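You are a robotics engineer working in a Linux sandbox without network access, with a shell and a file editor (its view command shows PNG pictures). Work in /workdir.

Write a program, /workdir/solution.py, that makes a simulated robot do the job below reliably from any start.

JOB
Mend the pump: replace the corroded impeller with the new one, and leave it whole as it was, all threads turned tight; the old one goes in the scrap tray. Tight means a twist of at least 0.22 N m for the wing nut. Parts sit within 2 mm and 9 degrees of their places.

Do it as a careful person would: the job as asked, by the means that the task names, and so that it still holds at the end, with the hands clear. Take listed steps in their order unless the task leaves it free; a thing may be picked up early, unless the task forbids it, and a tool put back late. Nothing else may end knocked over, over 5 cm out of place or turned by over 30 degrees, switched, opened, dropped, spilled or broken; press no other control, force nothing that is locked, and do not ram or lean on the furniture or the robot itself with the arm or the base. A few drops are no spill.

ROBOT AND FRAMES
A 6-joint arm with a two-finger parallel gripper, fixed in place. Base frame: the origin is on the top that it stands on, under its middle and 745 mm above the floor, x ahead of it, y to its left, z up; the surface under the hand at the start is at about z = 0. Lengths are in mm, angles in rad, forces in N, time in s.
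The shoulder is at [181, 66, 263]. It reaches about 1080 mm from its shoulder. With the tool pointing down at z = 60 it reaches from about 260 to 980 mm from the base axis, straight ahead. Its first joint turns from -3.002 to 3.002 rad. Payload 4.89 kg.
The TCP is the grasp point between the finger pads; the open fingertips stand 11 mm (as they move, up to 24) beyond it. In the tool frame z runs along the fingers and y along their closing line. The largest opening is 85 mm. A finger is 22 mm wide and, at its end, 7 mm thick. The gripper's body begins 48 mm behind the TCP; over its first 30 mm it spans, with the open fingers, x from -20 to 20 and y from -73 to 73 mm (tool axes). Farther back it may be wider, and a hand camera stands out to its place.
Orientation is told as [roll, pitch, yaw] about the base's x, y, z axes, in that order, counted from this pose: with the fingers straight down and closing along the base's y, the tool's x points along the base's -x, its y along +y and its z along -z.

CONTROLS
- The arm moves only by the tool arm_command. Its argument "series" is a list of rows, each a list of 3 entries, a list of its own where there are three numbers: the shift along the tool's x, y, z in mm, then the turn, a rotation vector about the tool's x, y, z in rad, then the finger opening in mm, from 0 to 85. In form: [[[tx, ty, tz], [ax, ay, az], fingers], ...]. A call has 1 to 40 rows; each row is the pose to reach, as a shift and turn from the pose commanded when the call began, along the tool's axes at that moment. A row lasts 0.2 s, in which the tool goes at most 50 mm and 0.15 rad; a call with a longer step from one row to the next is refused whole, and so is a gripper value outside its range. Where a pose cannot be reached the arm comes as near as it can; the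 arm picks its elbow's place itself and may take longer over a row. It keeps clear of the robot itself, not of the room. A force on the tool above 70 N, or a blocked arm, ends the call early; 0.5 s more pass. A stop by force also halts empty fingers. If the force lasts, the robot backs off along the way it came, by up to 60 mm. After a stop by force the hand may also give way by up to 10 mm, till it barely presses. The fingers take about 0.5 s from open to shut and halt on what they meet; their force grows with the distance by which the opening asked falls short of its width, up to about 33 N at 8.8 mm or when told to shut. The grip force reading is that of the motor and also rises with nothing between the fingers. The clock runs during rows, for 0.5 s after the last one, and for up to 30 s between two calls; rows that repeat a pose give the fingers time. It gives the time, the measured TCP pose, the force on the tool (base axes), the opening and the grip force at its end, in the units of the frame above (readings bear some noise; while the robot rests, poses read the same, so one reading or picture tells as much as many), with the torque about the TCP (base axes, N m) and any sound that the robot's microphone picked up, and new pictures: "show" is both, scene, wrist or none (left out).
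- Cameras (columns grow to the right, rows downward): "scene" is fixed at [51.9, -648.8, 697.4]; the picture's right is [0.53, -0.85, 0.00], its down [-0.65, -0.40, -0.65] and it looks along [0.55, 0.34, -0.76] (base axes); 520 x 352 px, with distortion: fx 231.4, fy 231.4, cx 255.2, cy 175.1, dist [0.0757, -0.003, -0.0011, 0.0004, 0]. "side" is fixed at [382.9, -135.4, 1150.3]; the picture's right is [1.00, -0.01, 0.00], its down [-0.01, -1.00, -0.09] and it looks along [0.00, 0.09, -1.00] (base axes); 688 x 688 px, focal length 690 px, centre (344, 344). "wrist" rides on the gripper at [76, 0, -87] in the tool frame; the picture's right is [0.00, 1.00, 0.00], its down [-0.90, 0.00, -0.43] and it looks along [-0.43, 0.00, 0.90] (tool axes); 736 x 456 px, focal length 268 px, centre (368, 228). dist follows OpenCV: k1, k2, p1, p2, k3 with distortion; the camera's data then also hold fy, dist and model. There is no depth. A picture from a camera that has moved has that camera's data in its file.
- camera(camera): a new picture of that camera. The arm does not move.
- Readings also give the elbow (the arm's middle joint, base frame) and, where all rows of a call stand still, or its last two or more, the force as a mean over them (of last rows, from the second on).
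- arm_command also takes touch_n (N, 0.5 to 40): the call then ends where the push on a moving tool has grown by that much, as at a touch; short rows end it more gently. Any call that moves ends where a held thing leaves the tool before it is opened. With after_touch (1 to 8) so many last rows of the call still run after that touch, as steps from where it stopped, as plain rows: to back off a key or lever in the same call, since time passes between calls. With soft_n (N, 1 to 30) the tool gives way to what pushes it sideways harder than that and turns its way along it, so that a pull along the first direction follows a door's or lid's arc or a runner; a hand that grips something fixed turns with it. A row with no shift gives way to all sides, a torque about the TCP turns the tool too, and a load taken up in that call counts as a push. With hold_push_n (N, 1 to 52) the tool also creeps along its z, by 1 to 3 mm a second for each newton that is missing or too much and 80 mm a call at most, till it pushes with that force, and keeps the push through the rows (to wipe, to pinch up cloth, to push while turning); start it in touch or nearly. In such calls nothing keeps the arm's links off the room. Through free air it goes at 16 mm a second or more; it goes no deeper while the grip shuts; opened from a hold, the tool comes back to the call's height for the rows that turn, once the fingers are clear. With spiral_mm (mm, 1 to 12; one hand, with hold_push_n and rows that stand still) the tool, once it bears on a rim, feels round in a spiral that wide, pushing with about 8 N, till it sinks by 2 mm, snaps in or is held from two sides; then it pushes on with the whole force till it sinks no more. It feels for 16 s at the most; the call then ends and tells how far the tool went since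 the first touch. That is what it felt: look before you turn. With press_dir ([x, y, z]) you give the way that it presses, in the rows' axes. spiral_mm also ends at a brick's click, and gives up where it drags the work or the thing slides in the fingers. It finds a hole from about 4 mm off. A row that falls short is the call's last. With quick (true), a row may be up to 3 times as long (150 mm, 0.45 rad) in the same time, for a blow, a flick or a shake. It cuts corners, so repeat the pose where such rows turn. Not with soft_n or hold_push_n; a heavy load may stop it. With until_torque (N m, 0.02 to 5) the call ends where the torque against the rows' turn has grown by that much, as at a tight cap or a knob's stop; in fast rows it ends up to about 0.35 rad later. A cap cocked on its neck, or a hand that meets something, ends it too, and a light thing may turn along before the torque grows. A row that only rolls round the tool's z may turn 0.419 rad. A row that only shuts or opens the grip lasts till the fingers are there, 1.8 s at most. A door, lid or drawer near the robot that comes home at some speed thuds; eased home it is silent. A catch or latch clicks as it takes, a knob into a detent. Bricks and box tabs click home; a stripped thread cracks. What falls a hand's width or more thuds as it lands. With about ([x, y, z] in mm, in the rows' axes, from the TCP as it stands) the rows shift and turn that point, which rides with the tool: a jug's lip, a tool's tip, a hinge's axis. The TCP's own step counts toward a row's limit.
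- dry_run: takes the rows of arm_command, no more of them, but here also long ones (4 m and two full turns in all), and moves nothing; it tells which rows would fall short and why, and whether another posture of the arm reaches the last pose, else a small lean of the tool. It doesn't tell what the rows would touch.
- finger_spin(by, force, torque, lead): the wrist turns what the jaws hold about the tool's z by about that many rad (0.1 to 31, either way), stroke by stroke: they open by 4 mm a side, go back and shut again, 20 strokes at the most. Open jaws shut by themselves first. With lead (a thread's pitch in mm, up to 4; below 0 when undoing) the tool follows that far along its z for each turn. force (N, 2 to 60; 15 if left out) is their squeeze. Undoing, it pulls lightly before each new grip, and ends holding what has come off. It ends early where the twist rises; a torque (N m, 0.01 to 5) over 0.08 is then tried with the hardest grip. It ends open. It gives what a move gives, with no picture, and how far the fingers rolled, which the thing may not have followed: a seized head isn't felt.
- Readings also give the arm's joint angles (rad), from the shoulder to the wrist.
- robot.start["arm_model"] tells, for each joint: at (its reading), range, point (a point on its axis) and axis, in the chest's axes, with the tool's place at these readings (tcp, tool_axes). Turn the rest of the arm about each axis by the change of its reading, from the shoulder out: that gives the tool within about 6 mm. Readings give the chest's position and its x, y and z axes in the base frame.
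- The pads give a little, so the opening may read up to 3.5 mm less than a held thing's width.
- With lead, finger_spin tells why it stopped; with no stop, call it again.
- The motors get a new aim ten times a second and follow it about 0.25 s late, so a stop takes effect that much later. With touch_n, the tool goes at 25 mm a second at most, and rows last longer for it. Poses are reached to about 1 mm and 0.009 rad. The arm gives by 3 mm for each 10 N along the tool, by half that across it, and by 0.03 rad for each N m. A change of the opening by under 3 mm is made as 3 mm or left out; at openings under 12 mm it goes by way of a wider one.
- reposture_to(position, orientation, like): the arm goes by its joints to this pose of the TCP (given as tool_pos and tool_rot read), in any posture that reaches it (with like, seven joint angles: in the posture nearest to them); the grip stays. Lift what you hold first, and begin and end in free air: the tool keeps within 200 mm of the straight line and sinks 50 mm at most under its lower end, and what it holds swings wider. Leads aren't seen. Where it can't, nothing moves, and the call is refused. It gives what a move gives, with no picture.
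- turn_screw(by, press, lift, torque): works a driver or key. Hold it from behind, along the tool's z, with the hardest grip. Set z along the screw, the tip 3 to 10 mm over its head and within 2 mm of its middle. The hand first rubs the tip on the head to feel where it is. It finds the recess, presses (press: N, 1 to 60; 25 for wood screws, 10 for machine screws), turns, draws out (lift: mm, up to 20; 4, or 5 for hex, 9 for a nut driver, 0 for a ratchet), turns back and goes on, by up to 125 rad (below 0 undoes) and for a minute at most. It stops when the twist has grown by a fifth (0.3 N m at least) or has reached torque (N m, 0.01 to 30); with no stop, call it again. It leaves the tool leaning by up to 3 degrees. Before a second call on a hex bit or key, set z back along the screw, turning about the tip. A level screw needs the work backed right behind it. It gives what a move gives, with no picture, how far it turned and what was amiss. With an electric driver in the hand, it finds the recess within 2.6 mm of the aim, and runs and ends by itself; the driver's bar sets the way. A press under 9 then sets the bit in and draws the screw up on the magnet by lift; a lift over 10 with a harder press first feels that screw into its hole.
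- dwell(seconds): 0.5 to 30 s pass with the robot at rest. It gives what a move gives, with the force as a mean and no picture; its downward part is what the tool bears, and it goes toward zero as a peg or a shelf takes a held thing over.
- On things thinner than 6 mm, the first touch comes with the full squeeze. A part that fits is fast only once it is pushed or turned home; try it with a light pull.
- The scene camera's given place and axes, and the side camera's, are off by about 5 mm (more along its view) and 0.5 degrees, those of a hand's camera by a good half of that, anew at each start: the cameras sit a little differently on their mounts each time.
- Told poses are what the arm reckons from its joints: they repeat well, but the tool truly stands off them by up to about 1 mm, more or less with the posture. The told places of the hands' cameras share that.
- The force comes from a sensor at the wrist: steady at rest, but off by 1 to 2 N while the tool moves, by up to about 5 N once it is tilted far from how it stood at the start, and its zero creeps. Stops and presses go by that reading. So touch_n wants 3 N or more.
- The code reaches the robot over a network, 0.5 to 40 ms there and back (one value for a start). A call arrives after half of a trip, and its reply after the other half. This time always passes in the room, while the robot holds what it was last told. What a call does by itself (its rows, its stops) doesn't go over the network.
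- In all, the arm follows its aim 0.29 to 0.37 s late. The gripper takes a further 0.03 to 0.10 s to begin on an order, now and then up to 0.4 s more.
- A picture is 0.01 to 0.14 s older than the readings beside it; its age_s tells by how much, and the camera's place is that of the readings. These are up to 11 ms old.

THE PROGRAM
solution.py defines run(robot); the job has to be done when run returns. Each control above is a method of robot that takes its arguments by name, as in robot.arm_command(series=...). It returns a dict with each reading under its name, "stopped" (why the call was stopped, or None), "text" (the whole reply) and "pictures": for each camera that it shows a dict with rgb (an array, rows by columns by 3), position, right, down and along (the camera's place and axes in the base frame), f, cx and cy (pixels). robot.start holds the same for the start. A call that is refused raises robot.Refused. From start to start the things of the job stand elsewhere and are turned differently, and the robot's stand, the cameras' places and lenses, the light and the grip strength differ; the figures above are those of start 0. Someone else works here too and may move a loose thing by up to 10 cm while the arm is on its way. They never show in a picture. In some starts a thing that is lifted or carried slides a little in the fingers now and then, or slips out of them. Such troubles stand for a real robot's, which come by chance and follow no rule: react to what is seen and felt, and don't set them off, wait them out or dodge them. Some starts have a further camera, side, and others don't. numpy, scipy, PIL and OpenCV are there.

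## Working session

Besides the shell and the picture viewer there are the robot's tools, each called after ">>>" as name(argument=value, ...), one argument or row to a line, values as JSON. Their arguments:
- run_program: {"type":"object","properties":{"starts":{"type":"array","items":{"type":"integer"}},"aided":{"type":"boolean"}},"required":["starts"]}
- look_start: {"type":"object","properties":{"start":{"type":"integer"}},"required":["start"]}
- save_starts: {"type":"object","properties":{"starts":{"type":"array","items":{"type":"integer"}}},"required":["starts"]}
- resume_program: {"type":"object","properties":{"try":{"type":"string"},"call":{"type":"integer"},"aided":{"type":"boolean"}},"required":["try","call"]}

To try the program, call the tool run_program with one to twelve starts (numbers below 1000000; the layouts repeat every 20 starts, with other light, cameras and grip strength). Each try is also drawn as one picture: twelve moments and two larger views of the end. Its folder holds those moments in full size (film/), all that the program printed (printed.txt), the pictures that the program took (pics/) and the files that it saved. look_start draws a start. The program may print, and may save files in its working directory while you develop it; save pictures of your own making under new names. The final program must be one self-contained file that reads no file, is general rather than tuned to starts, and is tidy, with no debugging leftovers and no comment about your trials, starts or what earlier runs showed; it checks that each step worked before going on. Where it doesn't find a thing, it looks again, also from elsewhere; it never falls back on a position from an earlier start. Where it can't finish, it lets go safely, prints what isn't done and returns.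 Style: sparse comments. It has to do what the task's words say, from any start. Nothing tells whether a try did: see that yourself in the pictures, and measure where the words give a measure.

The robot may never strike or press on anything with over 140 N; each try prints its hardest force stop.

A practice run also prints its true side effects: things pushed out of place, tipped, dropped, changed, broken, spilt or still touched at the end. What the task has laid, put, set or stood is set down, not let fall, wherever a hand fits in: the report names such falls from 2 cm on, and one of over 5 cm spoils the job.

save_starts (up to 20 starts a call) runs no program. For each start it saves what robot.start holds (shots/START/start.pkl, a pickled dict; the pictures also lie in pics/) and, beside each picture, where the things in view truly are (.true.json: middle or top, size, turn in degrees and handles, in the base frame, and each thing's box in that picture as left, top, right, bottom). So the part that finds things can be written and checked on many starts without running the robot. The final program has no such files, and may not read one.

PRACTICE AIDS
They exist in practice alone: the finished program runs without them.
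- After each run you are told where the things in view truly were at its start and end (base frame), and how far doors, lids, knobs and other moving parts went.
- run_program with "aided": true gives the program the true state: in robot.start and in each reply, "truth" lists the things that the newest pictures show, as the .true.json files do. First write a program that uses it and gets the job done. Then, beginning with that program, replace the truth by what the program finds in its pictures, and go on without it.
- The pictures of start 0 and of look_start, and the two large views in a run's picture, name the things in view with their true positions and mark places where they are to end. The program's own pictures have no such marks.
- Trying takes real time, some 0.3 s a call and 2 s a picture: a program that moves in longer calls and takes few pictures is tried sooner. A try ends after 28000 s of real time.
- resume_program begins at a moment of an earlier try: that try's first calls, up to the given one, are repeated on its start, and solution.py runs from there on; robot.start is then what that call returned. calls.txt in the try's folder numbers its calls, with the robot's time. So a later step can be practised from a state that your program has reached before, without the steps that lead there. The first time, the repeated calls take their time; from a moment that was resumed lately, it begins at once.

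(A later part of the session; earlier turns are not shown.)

```bash
cd /workdir && cat build.sh && wc -l dev/*.py && cat dev/arm.py
```

```text
#!/bin/sh
cd /workdir/dev && cat arm.py see.py parts.py plan.py job.py "$@" > ../solution.py && python3 -c "import ast;ast.parse(open('/workdir/solution.py').read())" && wc -l ../solution.py
   251 dev/arm.py
    59 dev/base.py
   153 dev/collect.py
   195 dev/collect2.py
    74 dev/debug.py
    26 dev/e1.py
    30 dev/e2.py
    54 dev/e3.py
    31 dev/e4.py
    21 dev/e5.py
    18 dev/e6.py
    21 dev/e7.py
     8 dev/ed.py
   565 dev/job.py
    32 dev/off.py
   319 dev/parts.py
   251 dev/plan.py
   251 dev/see.py
    10 dev/t1.py
    34 dev/t2.py
    21 dev/t3.py
    10 dev/t4.py
    10 dev/t5.py
    10 dev/t6.py
    23 dev/t7.py
     6 dev/t8.py
    22 dev/vis.py
  2505 total
import collections
import functools
import itertools
import math

import cv2
import numpy as np
from scipy import ndimage, optimize
from scipy.spatial.transform import Rotation

PI = math.pi
UP = np.array([0.0, 0.0, 1.0])
DOWN = np.diag([-1.0, 1.0, -1.0])
EYE = np.array([76.0, 0.0, -87.0])


class Missed(Exception):
    """Something went wrong that another attempt may mend."""


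class Trouble(Exception):
    """The job can't be finished."""


def turn(vector):
    return cv2.Rodrigues(np.array(vector, float))[0]


def rz(angle):
    return turn([0, 0, angle])


def heading(angle):
    return np.array([math.cos(angle), math.sin(angle), 0.0])


def bearing(v):
    return math.atan2(v[1], v[0])


def wrap(angle, period=2 * PI):
    return (angle + period / 2) % period - period / 2


def at(point, z):
    return np.array([point[0], point[1], z], float)


def apart(a, b):
    return math.hypot(a[0] - b[0], a[1] - b[1])


def attitude(yaw, lean):
    return turn(lean) @ rz(yaw) @ DOWN


def fingertip(opening):
    """How far the fingertips stand beyond the TCP."""
    return 24 - 57.15 * (0.995 - math.sqrt(1 - (opening / 114.3 - 0.105) ** 2))


FINGER_BOXES = 9


def hand_boxes(opening):
    """The hand as boxes in the tool frame: first what its camera sees, then the rest."""
    w, tip = opening / 2, fingertip(opening)
    finger = [((-11, w, tip - 20), (11, w + 8, tip)), ((-11, w, tip - 40), (11, w + 13, tip - 20)),
              ((-20, w, tip - 62), (20, w + 32, tip - 33)), ((-20, 0, -90), (20, 62 + w / 4, tip - 50))]
    other = [((lo[0], -hi[1], lo[2]), (hi[0], -lo[1], hi[2])) for lo, hi in finger]
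    return np.array(finger + other + [((-36, -36, -80), (36, 36, -62)), ((-38, -38, -150), (38, 38, -80)),
                                      ((38, -24, -118), (100, 24, -74)), ((-46, -46, -300), (46, 46, -150))])


def box_points(low, high, gap):
    ticks = [np.linspace(a, b, math.ceil((b - a) / gap) + 1) for a, b in zip(low, high)]
    return np.stack(np.meshgrid(*ticks), -1).reshape(-1, 3)


@functools.lru_cache(maxsize=None)
def hand_points(opening):
    return np.vstack([box_points(low, high, 11 if high[2] > -30 else 19) for low, high in hand_boxes(opening)])


class Pose:
    """A TCP position, an unwrapped yaw, a finger opening and a lean off the vertical."""

    def __init__(self, pos, yaw, grip, lean=(0, 0, 0)):
        self.pos, self.yaw, self.grip = np.array(pos, float), float(yaw), float(grip)
        self.lean = np.array(lean, float)
        self.axes = attitude(self.yaw, self.lean)

    def but(self, **changes):
        fields = dict(pos=self.pos, yaw=self.yaw, grip=self.grip, lean=self.lean)
        return Pose(**{**fields, **changes})

    def raised(self, dz):
        return self.but(pos=self.pos + dz * UP)

    def backed(self, distance):
        return self.but(pos=self.pos - distance * self.axes[:, 2])

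    def toward(self, other, t):
        return Pose(self.pos + t * (other.pos - self.pos), self.yaw + t * (other.yaw - self.yaw),
                    other.grip, self.lean + t * (other.lean - self.lean))


class Arm:
    """Moves in absolute poses and keeps track of the pose that was last commanded."""

    ROLL = 2.93

    def __init__(self, robot):
        self.robot, self.last = robot, robot.start
        model = robot.start["arm_model"]
        self.pivot = np.array(model["point"][0]) + robot.start["chest position"]
        joints = np.array(model["point"] + [model["tcp"]]) - model["point"][0]
        ahead, aside, up = (joints @ rz(model["at"][0])).T
        self.offset, self.forearm_offset = aside[-1], aside[4]
        self.upper_arm, self.forearm = np.hypot(np.diff(ahead), np.diff(up))[2:4]
        last_axis = np.array(model["axis"][-1])
        self.hand_length = (joints[-1] - joints[5]) @ last_axis
        self.wrist_length = np.linalg.norm(joints[-1] - joints[5] - self.hand_length * last_axis)
        self.cmd = self.measured(85)
        self.halted = False

    def measured(self, grip):
        joints = self.last["joint angles"]
        axes = Rotation.from_euler("xyz", self.last["tool_rot"]).as_matrix()
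        yaw = math.atan2(axes[1, 0] - axes[0, 1], axes[0, 0] + axes[1, 1])
        yaw = joints[0] - joints[-1] + wrap(yaw - joints[0] + joints[-1])
        lean = Rotation.from_matrix(axes @ rz(-yaw)).as_rotvec()
        return Pose(self.last["tool_pos"], yaw, grip, lean)

    @property
    def now(self):
        return self.measured(self.cmd.grip)

    @property
    def width(self):
        return self.last["width"]

    @property
    def force(self):
        return np.array(self.last.get("mean force", self.last["ft_force"]))

    def neutral(self, pos):
        """The yaw at which the last joint stands in the middle of its range."""
        r = max(apart(pos, self.pivot), 1.01 * abs(self.offset))
        return bearing(pos - self.pivot) - math.asin(self.offset / r)

    def links(self, pose):
        """The middle line of the wrist and the forearm, with the elbow up."""
        axis = pose.axes[:, 2]
        wrist = pose.pos - self.hand_length * axis
        side = heading(self.neutral(wrist) + PI / 2)
        link = np.cross(side, axis)
        knuckle = wrist + self.wrist_length * link / (np.linalg.norm(link) + 1e-9)
        end = knuckle + (self.forearm_offset - self.offset) * side
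        back = self.pivot + self.forearm_offset * side - end
        far = np.linalg.norm(back)
        bend = math.acos(np.clip((far ** 2 + self.forearm ** 2 - self.upper_arm ** 2) / (2 * far * self.forearm), -1, 1))
        elbow = end + turn(bend * side) @ back * self.forearm / far
        return np.vstack([np.linspace(wrist, knuckle, 3), np.linspace(knuckle, end, 4)[1:],
                          np.linspace(end, elbow, 10)[1:]])

    def yaws(self, pos, yaw, period):
        """All equivalents of a yaw that the wrist allows at pos."""
        middle = self.neutral(pos)
        first = middle + wrap(yaw - middle, period)
        return [y for y in first + period * np.arange(-12, 13) if abs(y - middle) < self.ROLL]

    def series(self, poses):
        here = self.cmd
        return [[(here.axes.T @ (p.pos - here.pos)).tolist(),
                 Rotation.from_matrix(here.axes.T @ p.axes).as_rotvec().tolist(), p.grip] for p in poses]

    def rows(self, poses, step):
        rows, a = [], self.cmd
        for b in poses:
            shift, tilt = np.linalg.norm(b.pos - a.pos), np.linalg.norm(b.lean - a.lean)
            only_roll = rows and shift < 1 and tilt < 1e-6
            angle = abs(b.yaw - a.yaw) + tilt
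            n = max(1, math.ceil(shift / step), math.ceil(angle / (0.4 if only_roll else 0.14)))
            rows += [a.toward(b, (i + 1) / n) for i in range(n)]
            a = b
        return rows

    def reaches(self, *poses):
        ways, a = [], self.cmd
        for b in poses:
            n = max(1, math.ceil(abs(b.yaw - a.yaw) / 1.5))
            ways += [a.toward(b, (i + 1) / n) for i in range(n)]
            a = b
        series, before = self.series(ways), np.zeros(3)
        for row in series:
            # Long rows need their turns counted on past half a turn.
            angle = np.linalg.norm(row[1]) + 1e-9
            before = min((np.array(row[1]) * (1 + k * 2 * PI / angle) for k in (0, -1)),
                         key=lambda v: np.linalg.norm(v - before))
            row[1] = before.tolist()
        if len(series) > 40:
            series = [series[round(i)] for i in np.linspace(0, len(series) - 1, 40)]
        try:
            return "would fall short" not in self.robot.dry_run(series=series)
        except self.robot.Refused:
            return False

    def move(self, *poses, step=40, show=None, **options):
        """Runs through the poses; False if a touch, a force or the arm's reach ended it early."""
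        rows = self.rows(poses, step)
        while rows:
            part, rows = rows[:40], rows[40:]
            extra = {"show": show} if show and not rows else {}
            self.last = self.robot.arm_command(series=self.series(part), **extra, **options)
            self.short = any(key.startswith("out of reach") for key in self.last)
            self.halted = bool(self.last["stopped"]) or self.short
            self.cmd = part[-1]
            if self.halted or "hold_push_n" in options:
                self.cmd = self.now
            if self.halted:
                return False
        return True

    def lines(self, goal):
        """Ways to the goal: the straight one, then swings round the first joint. A leaning tool travels upright."""
        here = self.cmd
        far = np.linalg.norm(here.axes - goal.axes) > 0.5 or apart(here.pos, goal.pos) > 60
        a, b = (p.but(lean=(0, 0, 0)) if far and np.linalg.norm(p.lean) > 0.2 else p for p in (here, goal))
        yield [here, a, b, goal]
        r0, r1 = apart(a.pos, self.pivot), apart(b.pos, self.pivot)
        a0, a1 = bearing(a.pos - self.pivot), bearing(b.pos - self.pivot)
        swing = np.clip(a1 - a0, -0.5, 0.5)
        for r, dz in ((r0, 0), (r0, 30), (r0 + 15, 60), (r1, 0), (max(r0, r1) + 80, 0)):
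            yield [here, a] + [a.toward(b, t / 2).but(pos=at(self.pivot + r * heading(a0 + t * swing), a.pos[2] + dz))
                               for t in (0, 0.5, 1)] + [b, goal]

    def trim(self):
        """In free air: draws the record of the commanded pose toward the measured one."""
        now = self.now
        parted = np.linalg.norm(now.pos - self.cmd.pos) > 1.5 or np.abs(now.axes - self.cmd.axes).max() > 0.012
        self.cmd = now if parted else self.cmd.toward(now, 0.4)

    def settle(self, pose):
        self.trim()
        self.move(pose, pose)

    def grip(self, opening, show=None):
        pose = self.cmd.but(grip=opening)
        self.move(pose, pose, pose, show=show)
        return self.width
```

```bash
cd /workdir && cat dev/see.py
```

```text
class Place:
    """Where a part is: the middle of its foot and its axes."""

    def __init__(self, pos, axes):
        self.pos, self.axes = np.array(pos, float), axes

    @property
    def yaw(self):
        return math.atan2(self.axes[1, 0] - self.axes[0, 1], self.axes[0, 0] + self.axes[1, 1])

    @property
    def tilt(self):
        return math.acos(min(1.0, self.axes[2, 2]))

    def __call__(self, points):
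        return self.pos + np.asarray(points, float) @ self.axes.T

    def local(self, points):
        return (np.asarray(points, float) - self.pos) @ self.axes

    def within(self, frame):
        return Place((self.pos - frame.pos) @ frame.axes, frame.axes.T @ self.axes)

    def carried(self, frame):
        return Place(frame.pos + frame.axes @ self.pos, frame.axes @ self.axes)

    def nudged(self, change, pivot=0.0):
        axes = turn(change[3:]) @ self.axes
        return Place(self.pos + change[:3] + pivot * (self.axes[:, 2] - axes[:, 2]), axes)


def circle(radius, z, n=36, centre=(0, 0), span=(0, 2 * PI)):
    t = span[0] + (np.arange(n) + 0.5) * (span[1] - span[0]) / n
    return np.stack([centre[0] + radius * np.cos(t), centre[1] + radius * np.sin(t), np.full(n, float(z))], 1)


def arc(radius, z, n, centre=(0, 0), span=(0, 2 * PI)):
    half = (span[1] - span[0]) / n / 2
    return circle(radius, z, n + 1, centre, (span[0] - half, span[1] + half))


def square(side, z, margin=1.2):
    edge = np.linspace([side / 2, margin - side / 2, z], [side / 2, side / 2 - margin, z], 6)
    return [edge @ rz(k * PI / 2).T for k in range(4)]


def ramp(x, zero, one):
    return np.clip((x - zero) / (one - zero), 0, 1)


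def chroma(rgb):
    logs = np.log(cv2.GaussianBlur(rgb.astype(np.float32), (0, 0), 0.6) + 8)
    return logs[..., 0] - logs[..., 1], logs[..., 2] - logs[..., 1]


class Camera:
    """The geometry of a picture; mount corrects the camera's told place and axes."""

    def __init__(self, picture, mount=np.zeros(6)):
        self.picture, self.mount = picture, mount
        self.told = Rotation.from_matrix([picture[k] for k in ("right", "down", "along")]).as_matrix()

    def camera(self, mount=None):
        mount = self.mount if mount is None else mount
        return self.picture["position"] + mount[:3] @ self.told, turn(mount[3:]) @ self.told

    @property
    def origin(self):
        return self.camera()[0]

    def project(self, points, mount=None):
        origin, axes = self.camera(mount)
        p = self.picture
        q = (np.asarray(points, float) - origin) @ axes.T
        depth = np.maximum(q[..., 2], 1e-3)
        x, y = np.clip(q[..., 0] / depth, -30, 30), np.clip(q[..., 1] / depth, -30, 30)
        if p.get("dist") is not None:
            k1, k2, p1, p2, k3 = p["dist"]
            r2 = np.minimum(x * x + y * y, 3)
            radial = 1 + r2 * (k1 + r2 * (k2 + r2 * k3))
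            x, y = (x * radial + 2 * p1 * x * y + p2 * (r2 + 2 * x * x),
                    y * radial + p1 * (r2 + 2 * y * y) + 2 * p2 * x * y)
        return np.stack([p["cx"] + p["f"] * x - 0.5, p["cy"] + (p.get("fy") or p["f"]) * y - 0.5], -1)

    def ray(self, uv):
        p = self.picture
        ray = np.array([(uv[0] + 0.5 - p["cx"]) / p["f"], (uv[1] + 0.5 - p["cy"]) / p["f"], 1]) @ self.camera()[1]
        return ray / np.linalg.norm(ray)

    def onto(self, point, z):
        """The point at height z that lies on the same line of sight."""
        origin = self.origin
        return origin + (point - origin) * (z - origin[2]) / (point[2] - origin[2])

    def read(self, image, points):
        return sample(image, self.project(points))


def common_colours(a, b):
    counts = ndimage.gaussian_filter(np.histogram2d(a, b, 101, [[-0.505, 0.505]] * 2)[0], 1.5)
    return [colour[:2] for _, colour in peaks(counts, lattice(np.zeros(3), 0.5, 0.01), -0.5, 0.13, 2)]


def wood_tint(picture, pump=None):
    """The table's colour: the commonest round the pump, or else the warmer of table and floor."""
    a, b = chroma(picture["rgb"])
    if pump is None:
        return max(common_colours(a.ravel(), b.ravel()), key=lambda colour: colour[0] - colour[1])
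    uv = Camera(picture).project(np.vstack([circle(r, 0, 2 * r, pump) for r in range(110, 240, 4)]))
    uv = uv[sample(np.ones(a.shape), uv) > 0.99]
    return common_colours(sample(a, uv), sample(b, uv))[0]


class View(Camera):
    """A picture with maps of its materials, told apart by how their colours differ from the table's."""

    def __init__(self, picture, tint, mount=np.zeros(6), hand=None):
        super().__init__(picture, mount)
        rgb = picture["rgb"].astype(np.float32)
        a, b = chroma(rgb)
        a, b = a - np.float32(tint[0]), b - np.float32(tint[1])
        self.light = rgb[..., 1]
        self.warmth = rgb[..., 0] * math.exp(-tint[0]) - rgb[..., 2] * math.exp(-tint[1])
        self.clear = np.ones(a.shape, np.float32)
        if hand is not None:
            for box in hand_boxes(hand.grip)[:FINGER_BOXES]:
                corners = hand.pos + box_points(*box, 1000) @ hand.axes.T
                hull = cv2.convexHull(self.project(corners).astype(np.float32))
                cv2.fillConvexPoly(self.clear, np.round(hull).astype(np.int32), 0)
            self.clear = cv2.erode(self.clear, np.ones((9, 9), np.uint8))
        self.wood = ramp(np.hypot(a, b), 0.13, 0.07) * self.clear
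        self.tan = ramp(np.hypot(a - 0.07, b + 0.21), 0.14, 0.08) * self.clear
        self.blue = ramp(b - a, 0.45, 0.7) * ramp(b, 0.15, 0.25) * self.clear
        self.brass = ramp(-b, 0.27, 0.4) * ramp(a, 0.36, 0.26) * self.clear
        self.red = ramp(a, 0.3, 0.45) * ramp(b, -0.2, -0.08) * self.clear
        self.green = ramp(-a, 0.17, 0.25) * ramp(-a - b, 0.1, 0.18) * ramp(b, -0.2, -0.1) * self.clear
        grey = ramp(b - a, 0, 0.28) * ramp(b - a, 0.6, 0.4) * ramp(np.abs(a + b), 0.25, 0.15) * self.clear
        self.steel = cv2.morphologyEx(grey, cv2.MORPH_OPEN, np.ones((3, 3), np.uint8))


def sample(image, uv):
    values = ndimage.map_coordinates(image, [uv[..., 1].ravel(), uv[..., 0].ravel()], order=1)
    return values.reshape(uv.shape[:-1])


def lattice(centre, half, cell):
    t = np.arange(-round(half / cell), round(half / cell) + 1) * cell
    x, y = np.meshgrid(t, t, indexing="ij")
    return np.stack([x, y, 0 * x], -1) + centre


def disc(radius, cell, inner=-1.0):
    r = np.linalg.norm(lattice(np.zeros(3), radius, cell), axis=-1)
    kernel = ((r <= radius) & (r > inner)).astype(np.float32)
    return kernel / kernel.sum()


def spread(image, kernel):
    return cv2.filter2D(image.astype(np.float32), -1, kernel, borderType=cv2.BORDER_CONSTANT)


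def peaks(score, points, least, gap, most=6):
    score, found = score.copy(), []
    while len(found) < most and score.max() > least:
        i = np.unravel_index(score.argmax(), score.shape)
        found.append((float(score[i]), points[i]))
        score[np.linalg.norm(points - points[i], axis=-1) < gap] = -1
    return found


def find_pump(views):
    """Likely places of the pump's axis: a blue column on a tan board with bare table round it."""
    points = lattice(np.zeros(3), 900, 10)
    column = np.vstack([circle(25, z, 4) for z in (70, 105, 140, 170)])
    total = np.zeros(points.shape[:2])
    for view in views:
        def share(image, shape, where):
            return view.read(image, where[..., None, :] + shape).mean(-1)
        blue = view.read(cv2.blur(view.blue, (5, 5)), points + 140 * UP) > 0.3
        near = points[blue]
        total[blue] += (share(view.blue, column, near) ** 2 * (0.05 + share(view.tan, circle(68, 16, 24), near))
                        * (0.05 + share(view.wood, circle(150, 0, 24), near)))
    return [point for _, point in peaks(total, points, 0.01, 120, 3)]


def find_ring(view, centre, half):
    """The cover's brass ring at the height of centre: (score, place of its middle)."""
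    points = lattice(centre, half, 1.0)
    band = spread(view.read(np.maximum(view.warmth, 0) / (view.light + 20), points).clip(0, 0.4) / 0.4,
                  disc(15, 1, 12))
    rim = spread(view.read(view.blue, points), disc(20, 1, 17))
    core = spread(view.read(view.brass + view.tan, points), disc(9, 1))
    return (peaks(band * rim * (1 - core), points, 0, 50, 1) or [(0, centre)])[0]


class Outline:
    """Edges of a part. Seen from above, the named picture is higher to the left of each edge."""

    def __init__(self, *runs):
        self.points = np.vstack([(run[1:] + run[:-1]) / 2 for _, run in runs])
        self.ahead = np.vstack([run[1:] for _, run in runs])
        self.images = np.concatenate([[name] * (len(run) - 1) for name, run in runs])

    def snap(self, view, project, reach):
        uv = project(self.points)
        along = project(self.ahead) - uv
        normal = np.stack([-along[:, 1], along[:, 0]], 1) / np.linalg.norm(along, axis=1)[:, None]
        steps = np.arange(-reach - 2, reach + 2.1, 0.5)
        lines = uv[:, None] + normal[:, None] * steps[:, None]
        values = np.zeros(lines.shape[:2])
        for name in set(self.images):
            gain = 1 if name in ("light", "warmth") else 60
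            values[self.images == name] = gain * sample(getattr(view, name), lines[self.images == name])
        drop = -ndimage.gaussian_filter1d(values, 1.5, axis=1, order=1, mode="nearest")
        best = 4 + (drop * np.exp(-0.5 * (steps / (1.3 * reach)) ** 2))[:, 4:-4].argmax(1)
        before, top, after = (drop[np.arange(len(uv)), best + k] for k in (-1, 0, 1))
        bend = np.maximum(2 * top - before - after, 1e-6)
        offset = steps[best] + 0.25 * np.clip((after - before) / bend, -1, 1)
        shown = sample(view.clear, lines).min(1) > 0.5
        return uv + normal * offset[:, None], normal, shown & (top > 1.2) & (top >= np.maximum(before, after)), shown


def fit_outline(views, outline, project, freedom, reaches=(6, 3, 2)):
    """Parameters that lay the outline on its edges, and the share of what shows that lies on one."""
    freedom = np.array(freedom, float)
    x = np.zeros(len(freedom))
    for reach in reaches:
        snaps = [outline.snap(view, lambda p: project(x * freedom, view, p), reach) for view in views]

        def misses(y):
            return np.concatenate([((project(y * freedom, view, outline.points) - uv) * normal).sum(1)[good]
                                   for view, (uv, normal, good, _) in zip(views, snaps)])
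        x = optimize.least_squares(lambda y: np.r_[np.arcsinh(misses(y) / 0.3), y], x, x_scale=1.0).x
    shown = np.concatenate([snap[3] for snap in snaps])
    return x * freedom, float((np.abs(misses(x)) < 1.1).sum() / max(shown.sum(), 0.4 * len(shown)))


def fit_place(views, outline, guess, freedom, reaches):
    change, share = fit_outline(views, outline, lambda x, view, p: view.project(guess.nudged(x)(p)), freedom, reaches)
    return guess.nudged(change), share


def calibrate(views, centre):
    """The hand camera's error of mounting and the pump's axis, from the ring seen from many sides."""
    def project(x, view, points):
        return view.project(centre + [x[6], x[7], 0] + points * (1 + x[8]), x[:6])
    ring = Outline(("warmth", arc(14.8, 0, 48)))
    x, share = fit_outline(views, ring, project, [4, 4, 4, 0.006, 0.006, 0.006, 10, 10, 0.02], (12, 8, 4, 2))
    return x[:6], centre + [x[6], x[7], 0], share
```

```bash
cd /workdir && cat dev/parts.py
```

```text
def nut_faces():
    """The wing nut as quads that run anticlockwise seen from outside."""
    quads = []
    section = [(7.5, 0), (7.3, 11), (3.6, 11), (3.6, 0)]
    for low, high in zip(section, section[1:] + section[:1]):
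        a, b = circle(*low, 16), circle(*high, 16)
        quads += list(np.stack([a, np.roll(a, -1, 0), np.roll(b, -1, 0), b], 1))
    wing = np.array([(7, 0, 1.5), (16, 0, 9), (17, 0, 19), (13.5, 0, 22), (9, 0, 20), (6, 0, 11)], float)
    a, b = wing - [0, 2, 0], wing + [0, 2, 0]
    sides = [a[[0, 1, 2, 3]], a[[0, 3, 4, 5]], b[[3, 2, 1, 0]], b[[5, 4, 3, 0]]]
    sides += list(np.stack([b, np.roll(b, -1, 0), np.roll(a, -1, 0), a], 1)[:5])
    quads = np.array(quads + sides + [q * [-1, -1, 1] for q in sides])
    normals = np.cross(quads[:, 2] - quads[:, 0], quads[:, 3] - quads[:, 1])
    return quads, normals / np.linalg.norm(normals, axis=1)[:, None]


def drum(radius, low, high, centre=(0, 0)):
    return np.vstack([circle(radius, z, 10 + int(radius / 3), centre) for z in (low, high)])


def attitudes(spins):
    return [rz(a) @ turn([tilt, 0, 0]) @ rz(spin - a) for tilt in np.radians([0, 25, 50, 72, 92, 115, 135, 158, 180])
            for a in np.linspace(0, 2 * PI, 1 + int(17 * math.sin(tilt)), endpoint=False) for spin in spins]


def best_yaw(foot, period, score):
    return max((Place(foot, rz(yaw)) for yaw in np.arange(0, period, 0.02)), key=score)


class Patch:
    """The part of a picture round a thing, for comparing with drawings of it."""

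    def __init__(self, thing, view, point):
        self.thing, self.view, self.zoom = thing, view, min(1.0, 25 / thing.radius)
        self.scale = self.zoom * view.picture["f"] / max(60.0, (point - view.origin) @ view.camera()[1][2])
        self.unit = self.scale * thing.radius
        half = int(1.82 * self.unit) + 3
        self.corner, self.size = np.round(self.zoom * view.project(point)) - half, (2 * half + 1,) * 2
        warp = np.float32([[self.zoom, 0, -self.corner[0]], [0, self.zoom, -self.corner[1]]])
        self.shown, self.clear = (cv2.warpAffine(cv2.GaussianBlur(m, (0, 0), 0.6 / self.zoom - 0.5), warp, self.size)
                                  for m in (thing.material(view), view.clear))

    def draw(self, place):
        canvas = np.zeros(3 * np.array(self.size), np.uint8)
        self.thing.paint(canvas, place, self.view.origin, lambda points: np.round(
            ((self.zoom * self.view.project(points) - self.corner) * 3 + 1) * 16).astype(np.int32))
        small = cv2.resize(canvas, self.size, interpolation=cv2.INTER_AREA)
        return cv2.GaussianBlur(small.astype(np.float32) / 255, (0, 0), 0.8)

    def likeness(self, place):
        drawn = self.draw(place)
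        weight = self.clear * cv2.GaussianBlur(drawn, (0, 0), 0.18 * self.unit).clip(0, 0.02)
        total = weight.sum() + 1e-6
        a, b = (m - (m * weight).sum() / total for m in (drawn, self.shown))
        return float((a * b * weight).sum() / math.sqrt((a * a * weight).sum() * (b * b * weight).sum() + 1e-9))

    def slide(self, place):
        """The best likeness for any small shift of the drawing, and that shift in space."""
        reach = int(0.59 * self.unit) + 1
        drawn = self.draw(place)[reach:-reach, reach:-reach]
        _, best, _, (u, v) = cv2.minMaxLoc(cv2.matchTemplate(self.shown, drawn, cv2.TM_CCOEFF_NORMED))
        return best, np.array([u - reach, v - reach, 0]) @ self.view.camera()[1] / self.scale


class Thing:
    """solids are rounded boxes (x, y, half x, half y, radius, top) about the middle of its foot."""

    def __init__(self, name):
        self.name, self.place, self.lost = name, None, True

    def seen(self, place):
        self.place, self.lost = place, False

    @property
    def centre(self):
        return self.place([0, 0, self.middle])

    @property
    def body(self):
        return self.place, self.solids

    def signs(self, view, points):
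        """How well a patch of its material, within a ring free of it, stands at each point."""
        image, score = self.material(view), np.zeros(points.shape[:-1])
        some = view.read(cv2.blur(image, (9, 9)), points) > 0.1
        near, (inner, outer) = points[some][:, None], self.blob
        core = np.vstack([circle(inner, 0, 12), circle(0.65 * inner, 0, 6)])
        score[some] = view.read(image, near + core).mean(-1) - view.read(image, near + circle(outer, 0, 16)).mean(-1)
        return score.clip(0)


Handle = collections.namedtuple("Handle", "yaws pinch depth width askew cost loose", defaults=(0.0, False))


class Part(Thing):
    """A thing to be carried. hold, opening and width belong to its plain grasp; righting is the greatest
    tilt at which it can be set down to end upright. A Handle is another way to grip it: yaws, the pinched
    point, the pads' depth, the width, the range of angles between tool and axis, and whether it swings."""

    def __init__(self, name):
        super().__init__(name)
        self.grasp, self.in_hand, self.grip, self.blocked = None, None, 0.0, []

    @property
    def body(self):
        if self.place.tilt < 0.1:
            return self.place, self.solids
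        top = self.place(self.points)[:, 2].max()
        return Place(at(self.centre, 0), np.eye(3)), [(0, 0, 0, 0, self.radius, top)]

    def plain_yaws(self):
        return self.place.yaw, PI

    def match(self, views, centre, attitudes, free, tries=1):
        """The place at which drawings of it look most like the pictures, and their likeness."""
        views = [view for view in views if view.read(view.clear, centre + circle(8, 0, 8)).mean() > 0.7] or views
        patches = [Patch(self, view, centre) for view in views]
        steps = np.diag([math.sqrt(self.radius / 17)] * 3 + [0.08] * 3)[free]

        def about(point, axes):
            return Place(point - self.middle * axes[:, 2], axes)

        def rough(axes):
            scores, shifts = zip(*(patch.slide(about(centre, axes)) for patch in patches))
            points = [centre + s if 2 in free else v.onto(centre + s, centre[2]) for v, s in zip(views, shifts)]
            return about(np.mean(points, 0), axes), np.mean(scores)

        def polish(guess):
            def unlikeness(x):
                return -np.mean([patch.likeness(guess.nudged(x @ steps, self.middle)) for patch in patches])
            simplex = np.vstack([np.zeros(len(free)), np.eye(len(free))])
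            result = optimize.minimize(unlikeness, simplex[0], method="Nelder-Mead",
                                       options=dict(initial_simplex=simplex, xatol=0.04, fatol=1e-3, maxfev=500))
            return guess.nudged(result.x @ steps, self.middle), -result.fun

        guesses = sorted(map(rough, attitudes), key=lambda r: -r[1])[:tries]
        return max((polish(guess) for guess, _ in guesses), key=lambda r: r[1])

    def refit(self, views, place):
        """Its place if it has at most been shifted and turned on its level, else None."""
        turns = np.arange(0, PI if place.tilt < 0.1 else 2 * PI, PI / 12)
        place, score = self.match(views, place([0, 0, self.middle]), [rz(a) @ place.axes for a in turns], [0, 1, 5])
        return place if score > 0.68 else None

    def examine(self, views, centre, floor):
        """Its place in any attitude near centre, or None; floor gives the height of what is under a point."""
        reach = np.full(3, 12 + 0.7 * self.radius)
        points = centre + box_points(-reach, reach, reach[0] / 10)
        points = points[points[:, 2] > 4]
        centre = points[np.prod([self.signs(view, points) for view in views], 0).argmax()]
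        place, score = self.match(views, centre, attitudes(self.spins), list(range(6)), 8)
        centre = place([0, 0, self.middle])
        level = floor(centre)
        flat, flat_score = self.match(views, at(centre, level + self.middle), [rz(a) for a in self.spins], [0, 1, 5])
        low = place(self.points)[:, 2].min()
        if flat_score > score - 0.02:
            place = flat
        elif place.tilt < 0.14:
            place = Place(at(centre, centre[2] - self.middle), rz(place.yaw))
        elif low < level + 3 < 25:
            place = Place(place.pos + (level - low) * UP, place.axes)
        return place if score > 0.72 else None


class Nut(Part):
    quads, normals = nut_faces()
    solids, points = [(0, 0, 0, 0, 18, 22)], np.unique(quads.reshape(-1, 3), axis=0)
    radius, middle, blob, spins = 17, 9.0, (6.5, 27), np.arange(8) * PI / 8
    hold, opening, width, righting = 36.0, 22, 4, 0.5

    def material(self, view):
        return view.steel

    def paint(self, canvas, place, eye, pixels):
        """Steel looks grey where it mirrors the room, not the table."""
        quads, normals = place(self.quads), self.normals @ place.axes.T
        sight = quads.mean(1) - eye
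        far = np.linalg.norm(sight, axis=1)
        facing = (sight * normals).sum(1) / far
        shade = 0.25 + 0.75 * ramp(sight[:, 2] / far - 2 * facing * normals[:, 2], -0.45, 0.15)
        corners = pixels(quads)
        for i in np.argsort(-far):
            if facing[i] < 0:
                cv2.fillConvexPoly(canvas, corners[i], int(255 * shade[i]), cv2.LINE_8, 4)

    def handles(self):
        x, y = self.place.axes[:, 0], self.place.axes[:, 1]
        if abs(y[2]) < 0.65:
            yield Handle(bearing(y) + PI / 2 + np.array([0, -0.3, 0.3, -0.6, 0.6]), (0, 0, 6.5), 4, 15, (0, 2.3))
        if abs(x[2]) < 0.45:
            yield Handle([bearing(x) + PI / 2], (0, 0, 14), 4 + 17 * abs(x[2]), 33, (0, 2.3), 0.5)


ON_A_LEVEL = (5, 5, 0.01, 1e-4, 1e-4, 0.2)


class Round(Part):
    """A part made of convex pieces, with a round neck to grip."""

    def paint(self, canvas, place, eye, pixels):
        for piece in self.pieces:
            cv2.fillConvexPoly(canvas, cv2.convexHull(pixels(place(piece))), 255, cv2.LINE_8, 4)

    def level_yaws(self):
        """The yaws at which the fingers close square to its axis."""
        axis = self.place.axes[:, 2]
        return np.arange(12) * PI / 12 if abs(axis[2]) > 0.985 else [bearing(axis)]

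    def refit(self, views, place):
        if place.tilt > 0.1:
            return super().refit(views, place)
        guess = self.rough(views, place)
        if guess is not None:
            place, share = fit_place(views, self.edges, guess, ON_A_LEVEL, self.reaches)
            return place if share > self.least else None


class Cover(Round):
    solids = [(0, 0, 0, 0, 47, 30), (0, 0, 0, 0, 20, 52), (0, 0, 68, 0, 12, 10), (0, -62, 15, 20, 0, 31)]
    pieces = [drum(46, 0, 28), drum(20, 28, 52), drum(12, 0, 10, (68, 0)), drum(12, 0, 10, (-68, 0)),
              box_points((-68, -10, 0), (68, 10, 10), 50), drum(13, 40, 76, (0, 16)) @ turn([-PI / 2, 0, 0])]
    points = np.vstack(pieces)
    edges = Outline(("warmth", arc(14.8, 52, 40)), ("warmth", arc(12.2, 9.7, 24, (68, 0), (2.1, -2.1))),
                    ("warmth", arc(12.2, 9.7, 24, (-68, 0), (PI + 2.1, PI - 2.1))))
    radius, middle, blob, spins = 82, 27.0, (38, 100), np.arange(14) * PI / 7
    hold, opening, width, righting = 54.0, 64, 40, 0.42
    reaches, least, play = (6, 3, 2), 0.45, (3, 0.2, 3, 0.005, 0.005, 0.1)
    twist = None

    def material(self, view):
        return np.maximum(view.blue, view.brass)

    def plain_yaws(self):
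        """Once it has come off the pump, it is gripped from the side that served there."""
        return (self.place.yaw, PI) if self.twist is None else (self.place.yaw + self.twist, 2 * PI)

    def handles(self):
        v = self.place.axes[:, 1]
        if self.place.tilt < 2.2:
            yield Handle(self.level_yaws(), (0, 0, 43), 9, 40, (0, 0.8))
        elif abs(v[2]) < 0.4:
            for u in (-68, 68):
                yield Handle([bearing(v) + PI / 2], (u, 0, 5), 15, 24, (2.2, PI), loose=True)

    def rough(self, views, before):
        score, top = find_ring(views[0], before([0, 0, 52]), 45)
        if score < 0.12:
            return None
        lugs = np.vstack([circle(7, 10, 8, (u, 0)) for u in (-68, -55, 55, 68)])
        beside = np.array([(u, v, 10) for u in (-68, -60, 60, 68) for v in (-19, 19)])
        outlet = np.array([(u, v, 27) for u in (-6, 0, 6) for v in (-73, -78)])
        return best_yaw(top - 52 * UP, 2 * PI, lambda place: 0.15 * math.cos(place.yaw - before.yaw) + sum(
            2 * view.read(view.blue, place(lugs)).mean() - view.read(view.blue, place(beside)).mean()
            + view.read(view.brass, place(outlet)).mean() for view in views))


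class Impeller(Round):
    solids = [(0, 0, 0, 0, 31, 10), (0, 0, 0, 0, 12, 25)]
    pieces = [np.vstack([drum(31, 0, 4), circle(24, 10, 18)]), drum(12, 0, 25)]
    points = np.vstack(pieces)
    radius, middle, blob, spins = 31, 6.0, (22, 40), [0.0]
    hold, opening, width, righting = 35.5, 46, 24, 1.8
    reaches, least, play = (4, 2, 1.5), 0.3, (0.12, 0.05, 3, 0.005, 0.005, 0.1)

    def __init__(self, name, colour):
        super().__init__(name)
        self.colour = colour
        rim = (colour, arc(31.2, 4, 40))
        self.rim, self.edges = Outline(rim), Outline(rim, *[("light", edge[::-1]) for edge in square(8.2, 24.4)])

    def material(self, view):
        return cv2.morphologyEx(getattr(view, self.colour), cv2.MORPH_CLOSE, np.ones((7, 7), np.uint8))

    def plain_yaws(self):
        return self.place.yaw, PI / 8

    def handles(self):
        if self.place.tilt < 1.2:
            yield Handle(self.level_yaws(), (0, 0, 19), 5, 24, (0, 0.6))
        else:
            yield Handle(self.level_yaws(), (0, 0, 2), 10, 62, (0, PI))

    def rough(self, views, before):
        view = views[0]
        points = lattice(before([0, 0, self.middle]), 40, 1.5)
        best = peaks(ndimage.gaussian_filter(self.signs(view, points), 3), points, 0.3, 200)
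        if not best:
            return None
        guess = Place(at(best[0][1], before.pos[2]), np.eye(3))
        foot = fit_place([view], self.rim, guess, ON_A_LEVEL, (12, 6, 3))[0].pos
        inside, outside = (np.vstack(square(side, 24.4, side / 2 - 3.2)) for side in (6.2, 10.4))
        return best_yaw(foot, PI / 2, lambda place: (
            view.read(view.light, place(outside)) - view.read(view.light, place(inside))).mean())


class Tray(Thing):
    solids = [(0, 0, 57, 67, 0, 4)] + [(s * 55, 0, 0, 65, 5, 28) for s in (-1, 1)] + [
        (0, s * 65, 55, 0, 5, 28) for s in (-1, 1)]
    radius, middle, blob = 85, 20.0, (48, 100)

    def material(self, view):
        return view.red

    def refit(self, views, place):
        points = lattice(at(place.pos, 26), 190, 3)
        red = np.mean([view.read(view.red, points) for view in views], 0)
        best = (0.0, None)
        for yaw in np.arange(24) * PI / 24:
            beyond = (np.abs(lattice(np.zeros(3), 105, 3) @ rz(yaw))[..., :2] - [57, 67]).max(-1)
            inside, outside = (beyond > -18) & (beyond < 0), (beyond > 0) & (beyond < 15)
            score = spread(red, (inside / inside.sum() - outside / outside.sum()).astype(np.float32))
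            if score.max() > best[0]:
                best = (score.max(), Place(at(points.reshape(-1, 3)[score.argmax()], 0), rz(yaw)))
        return best[1] if best[0] > 0.5 else None

    def examine(self, views, centre, floor):
        return self.refit(views, Place(centre, np.eye(3)))
```

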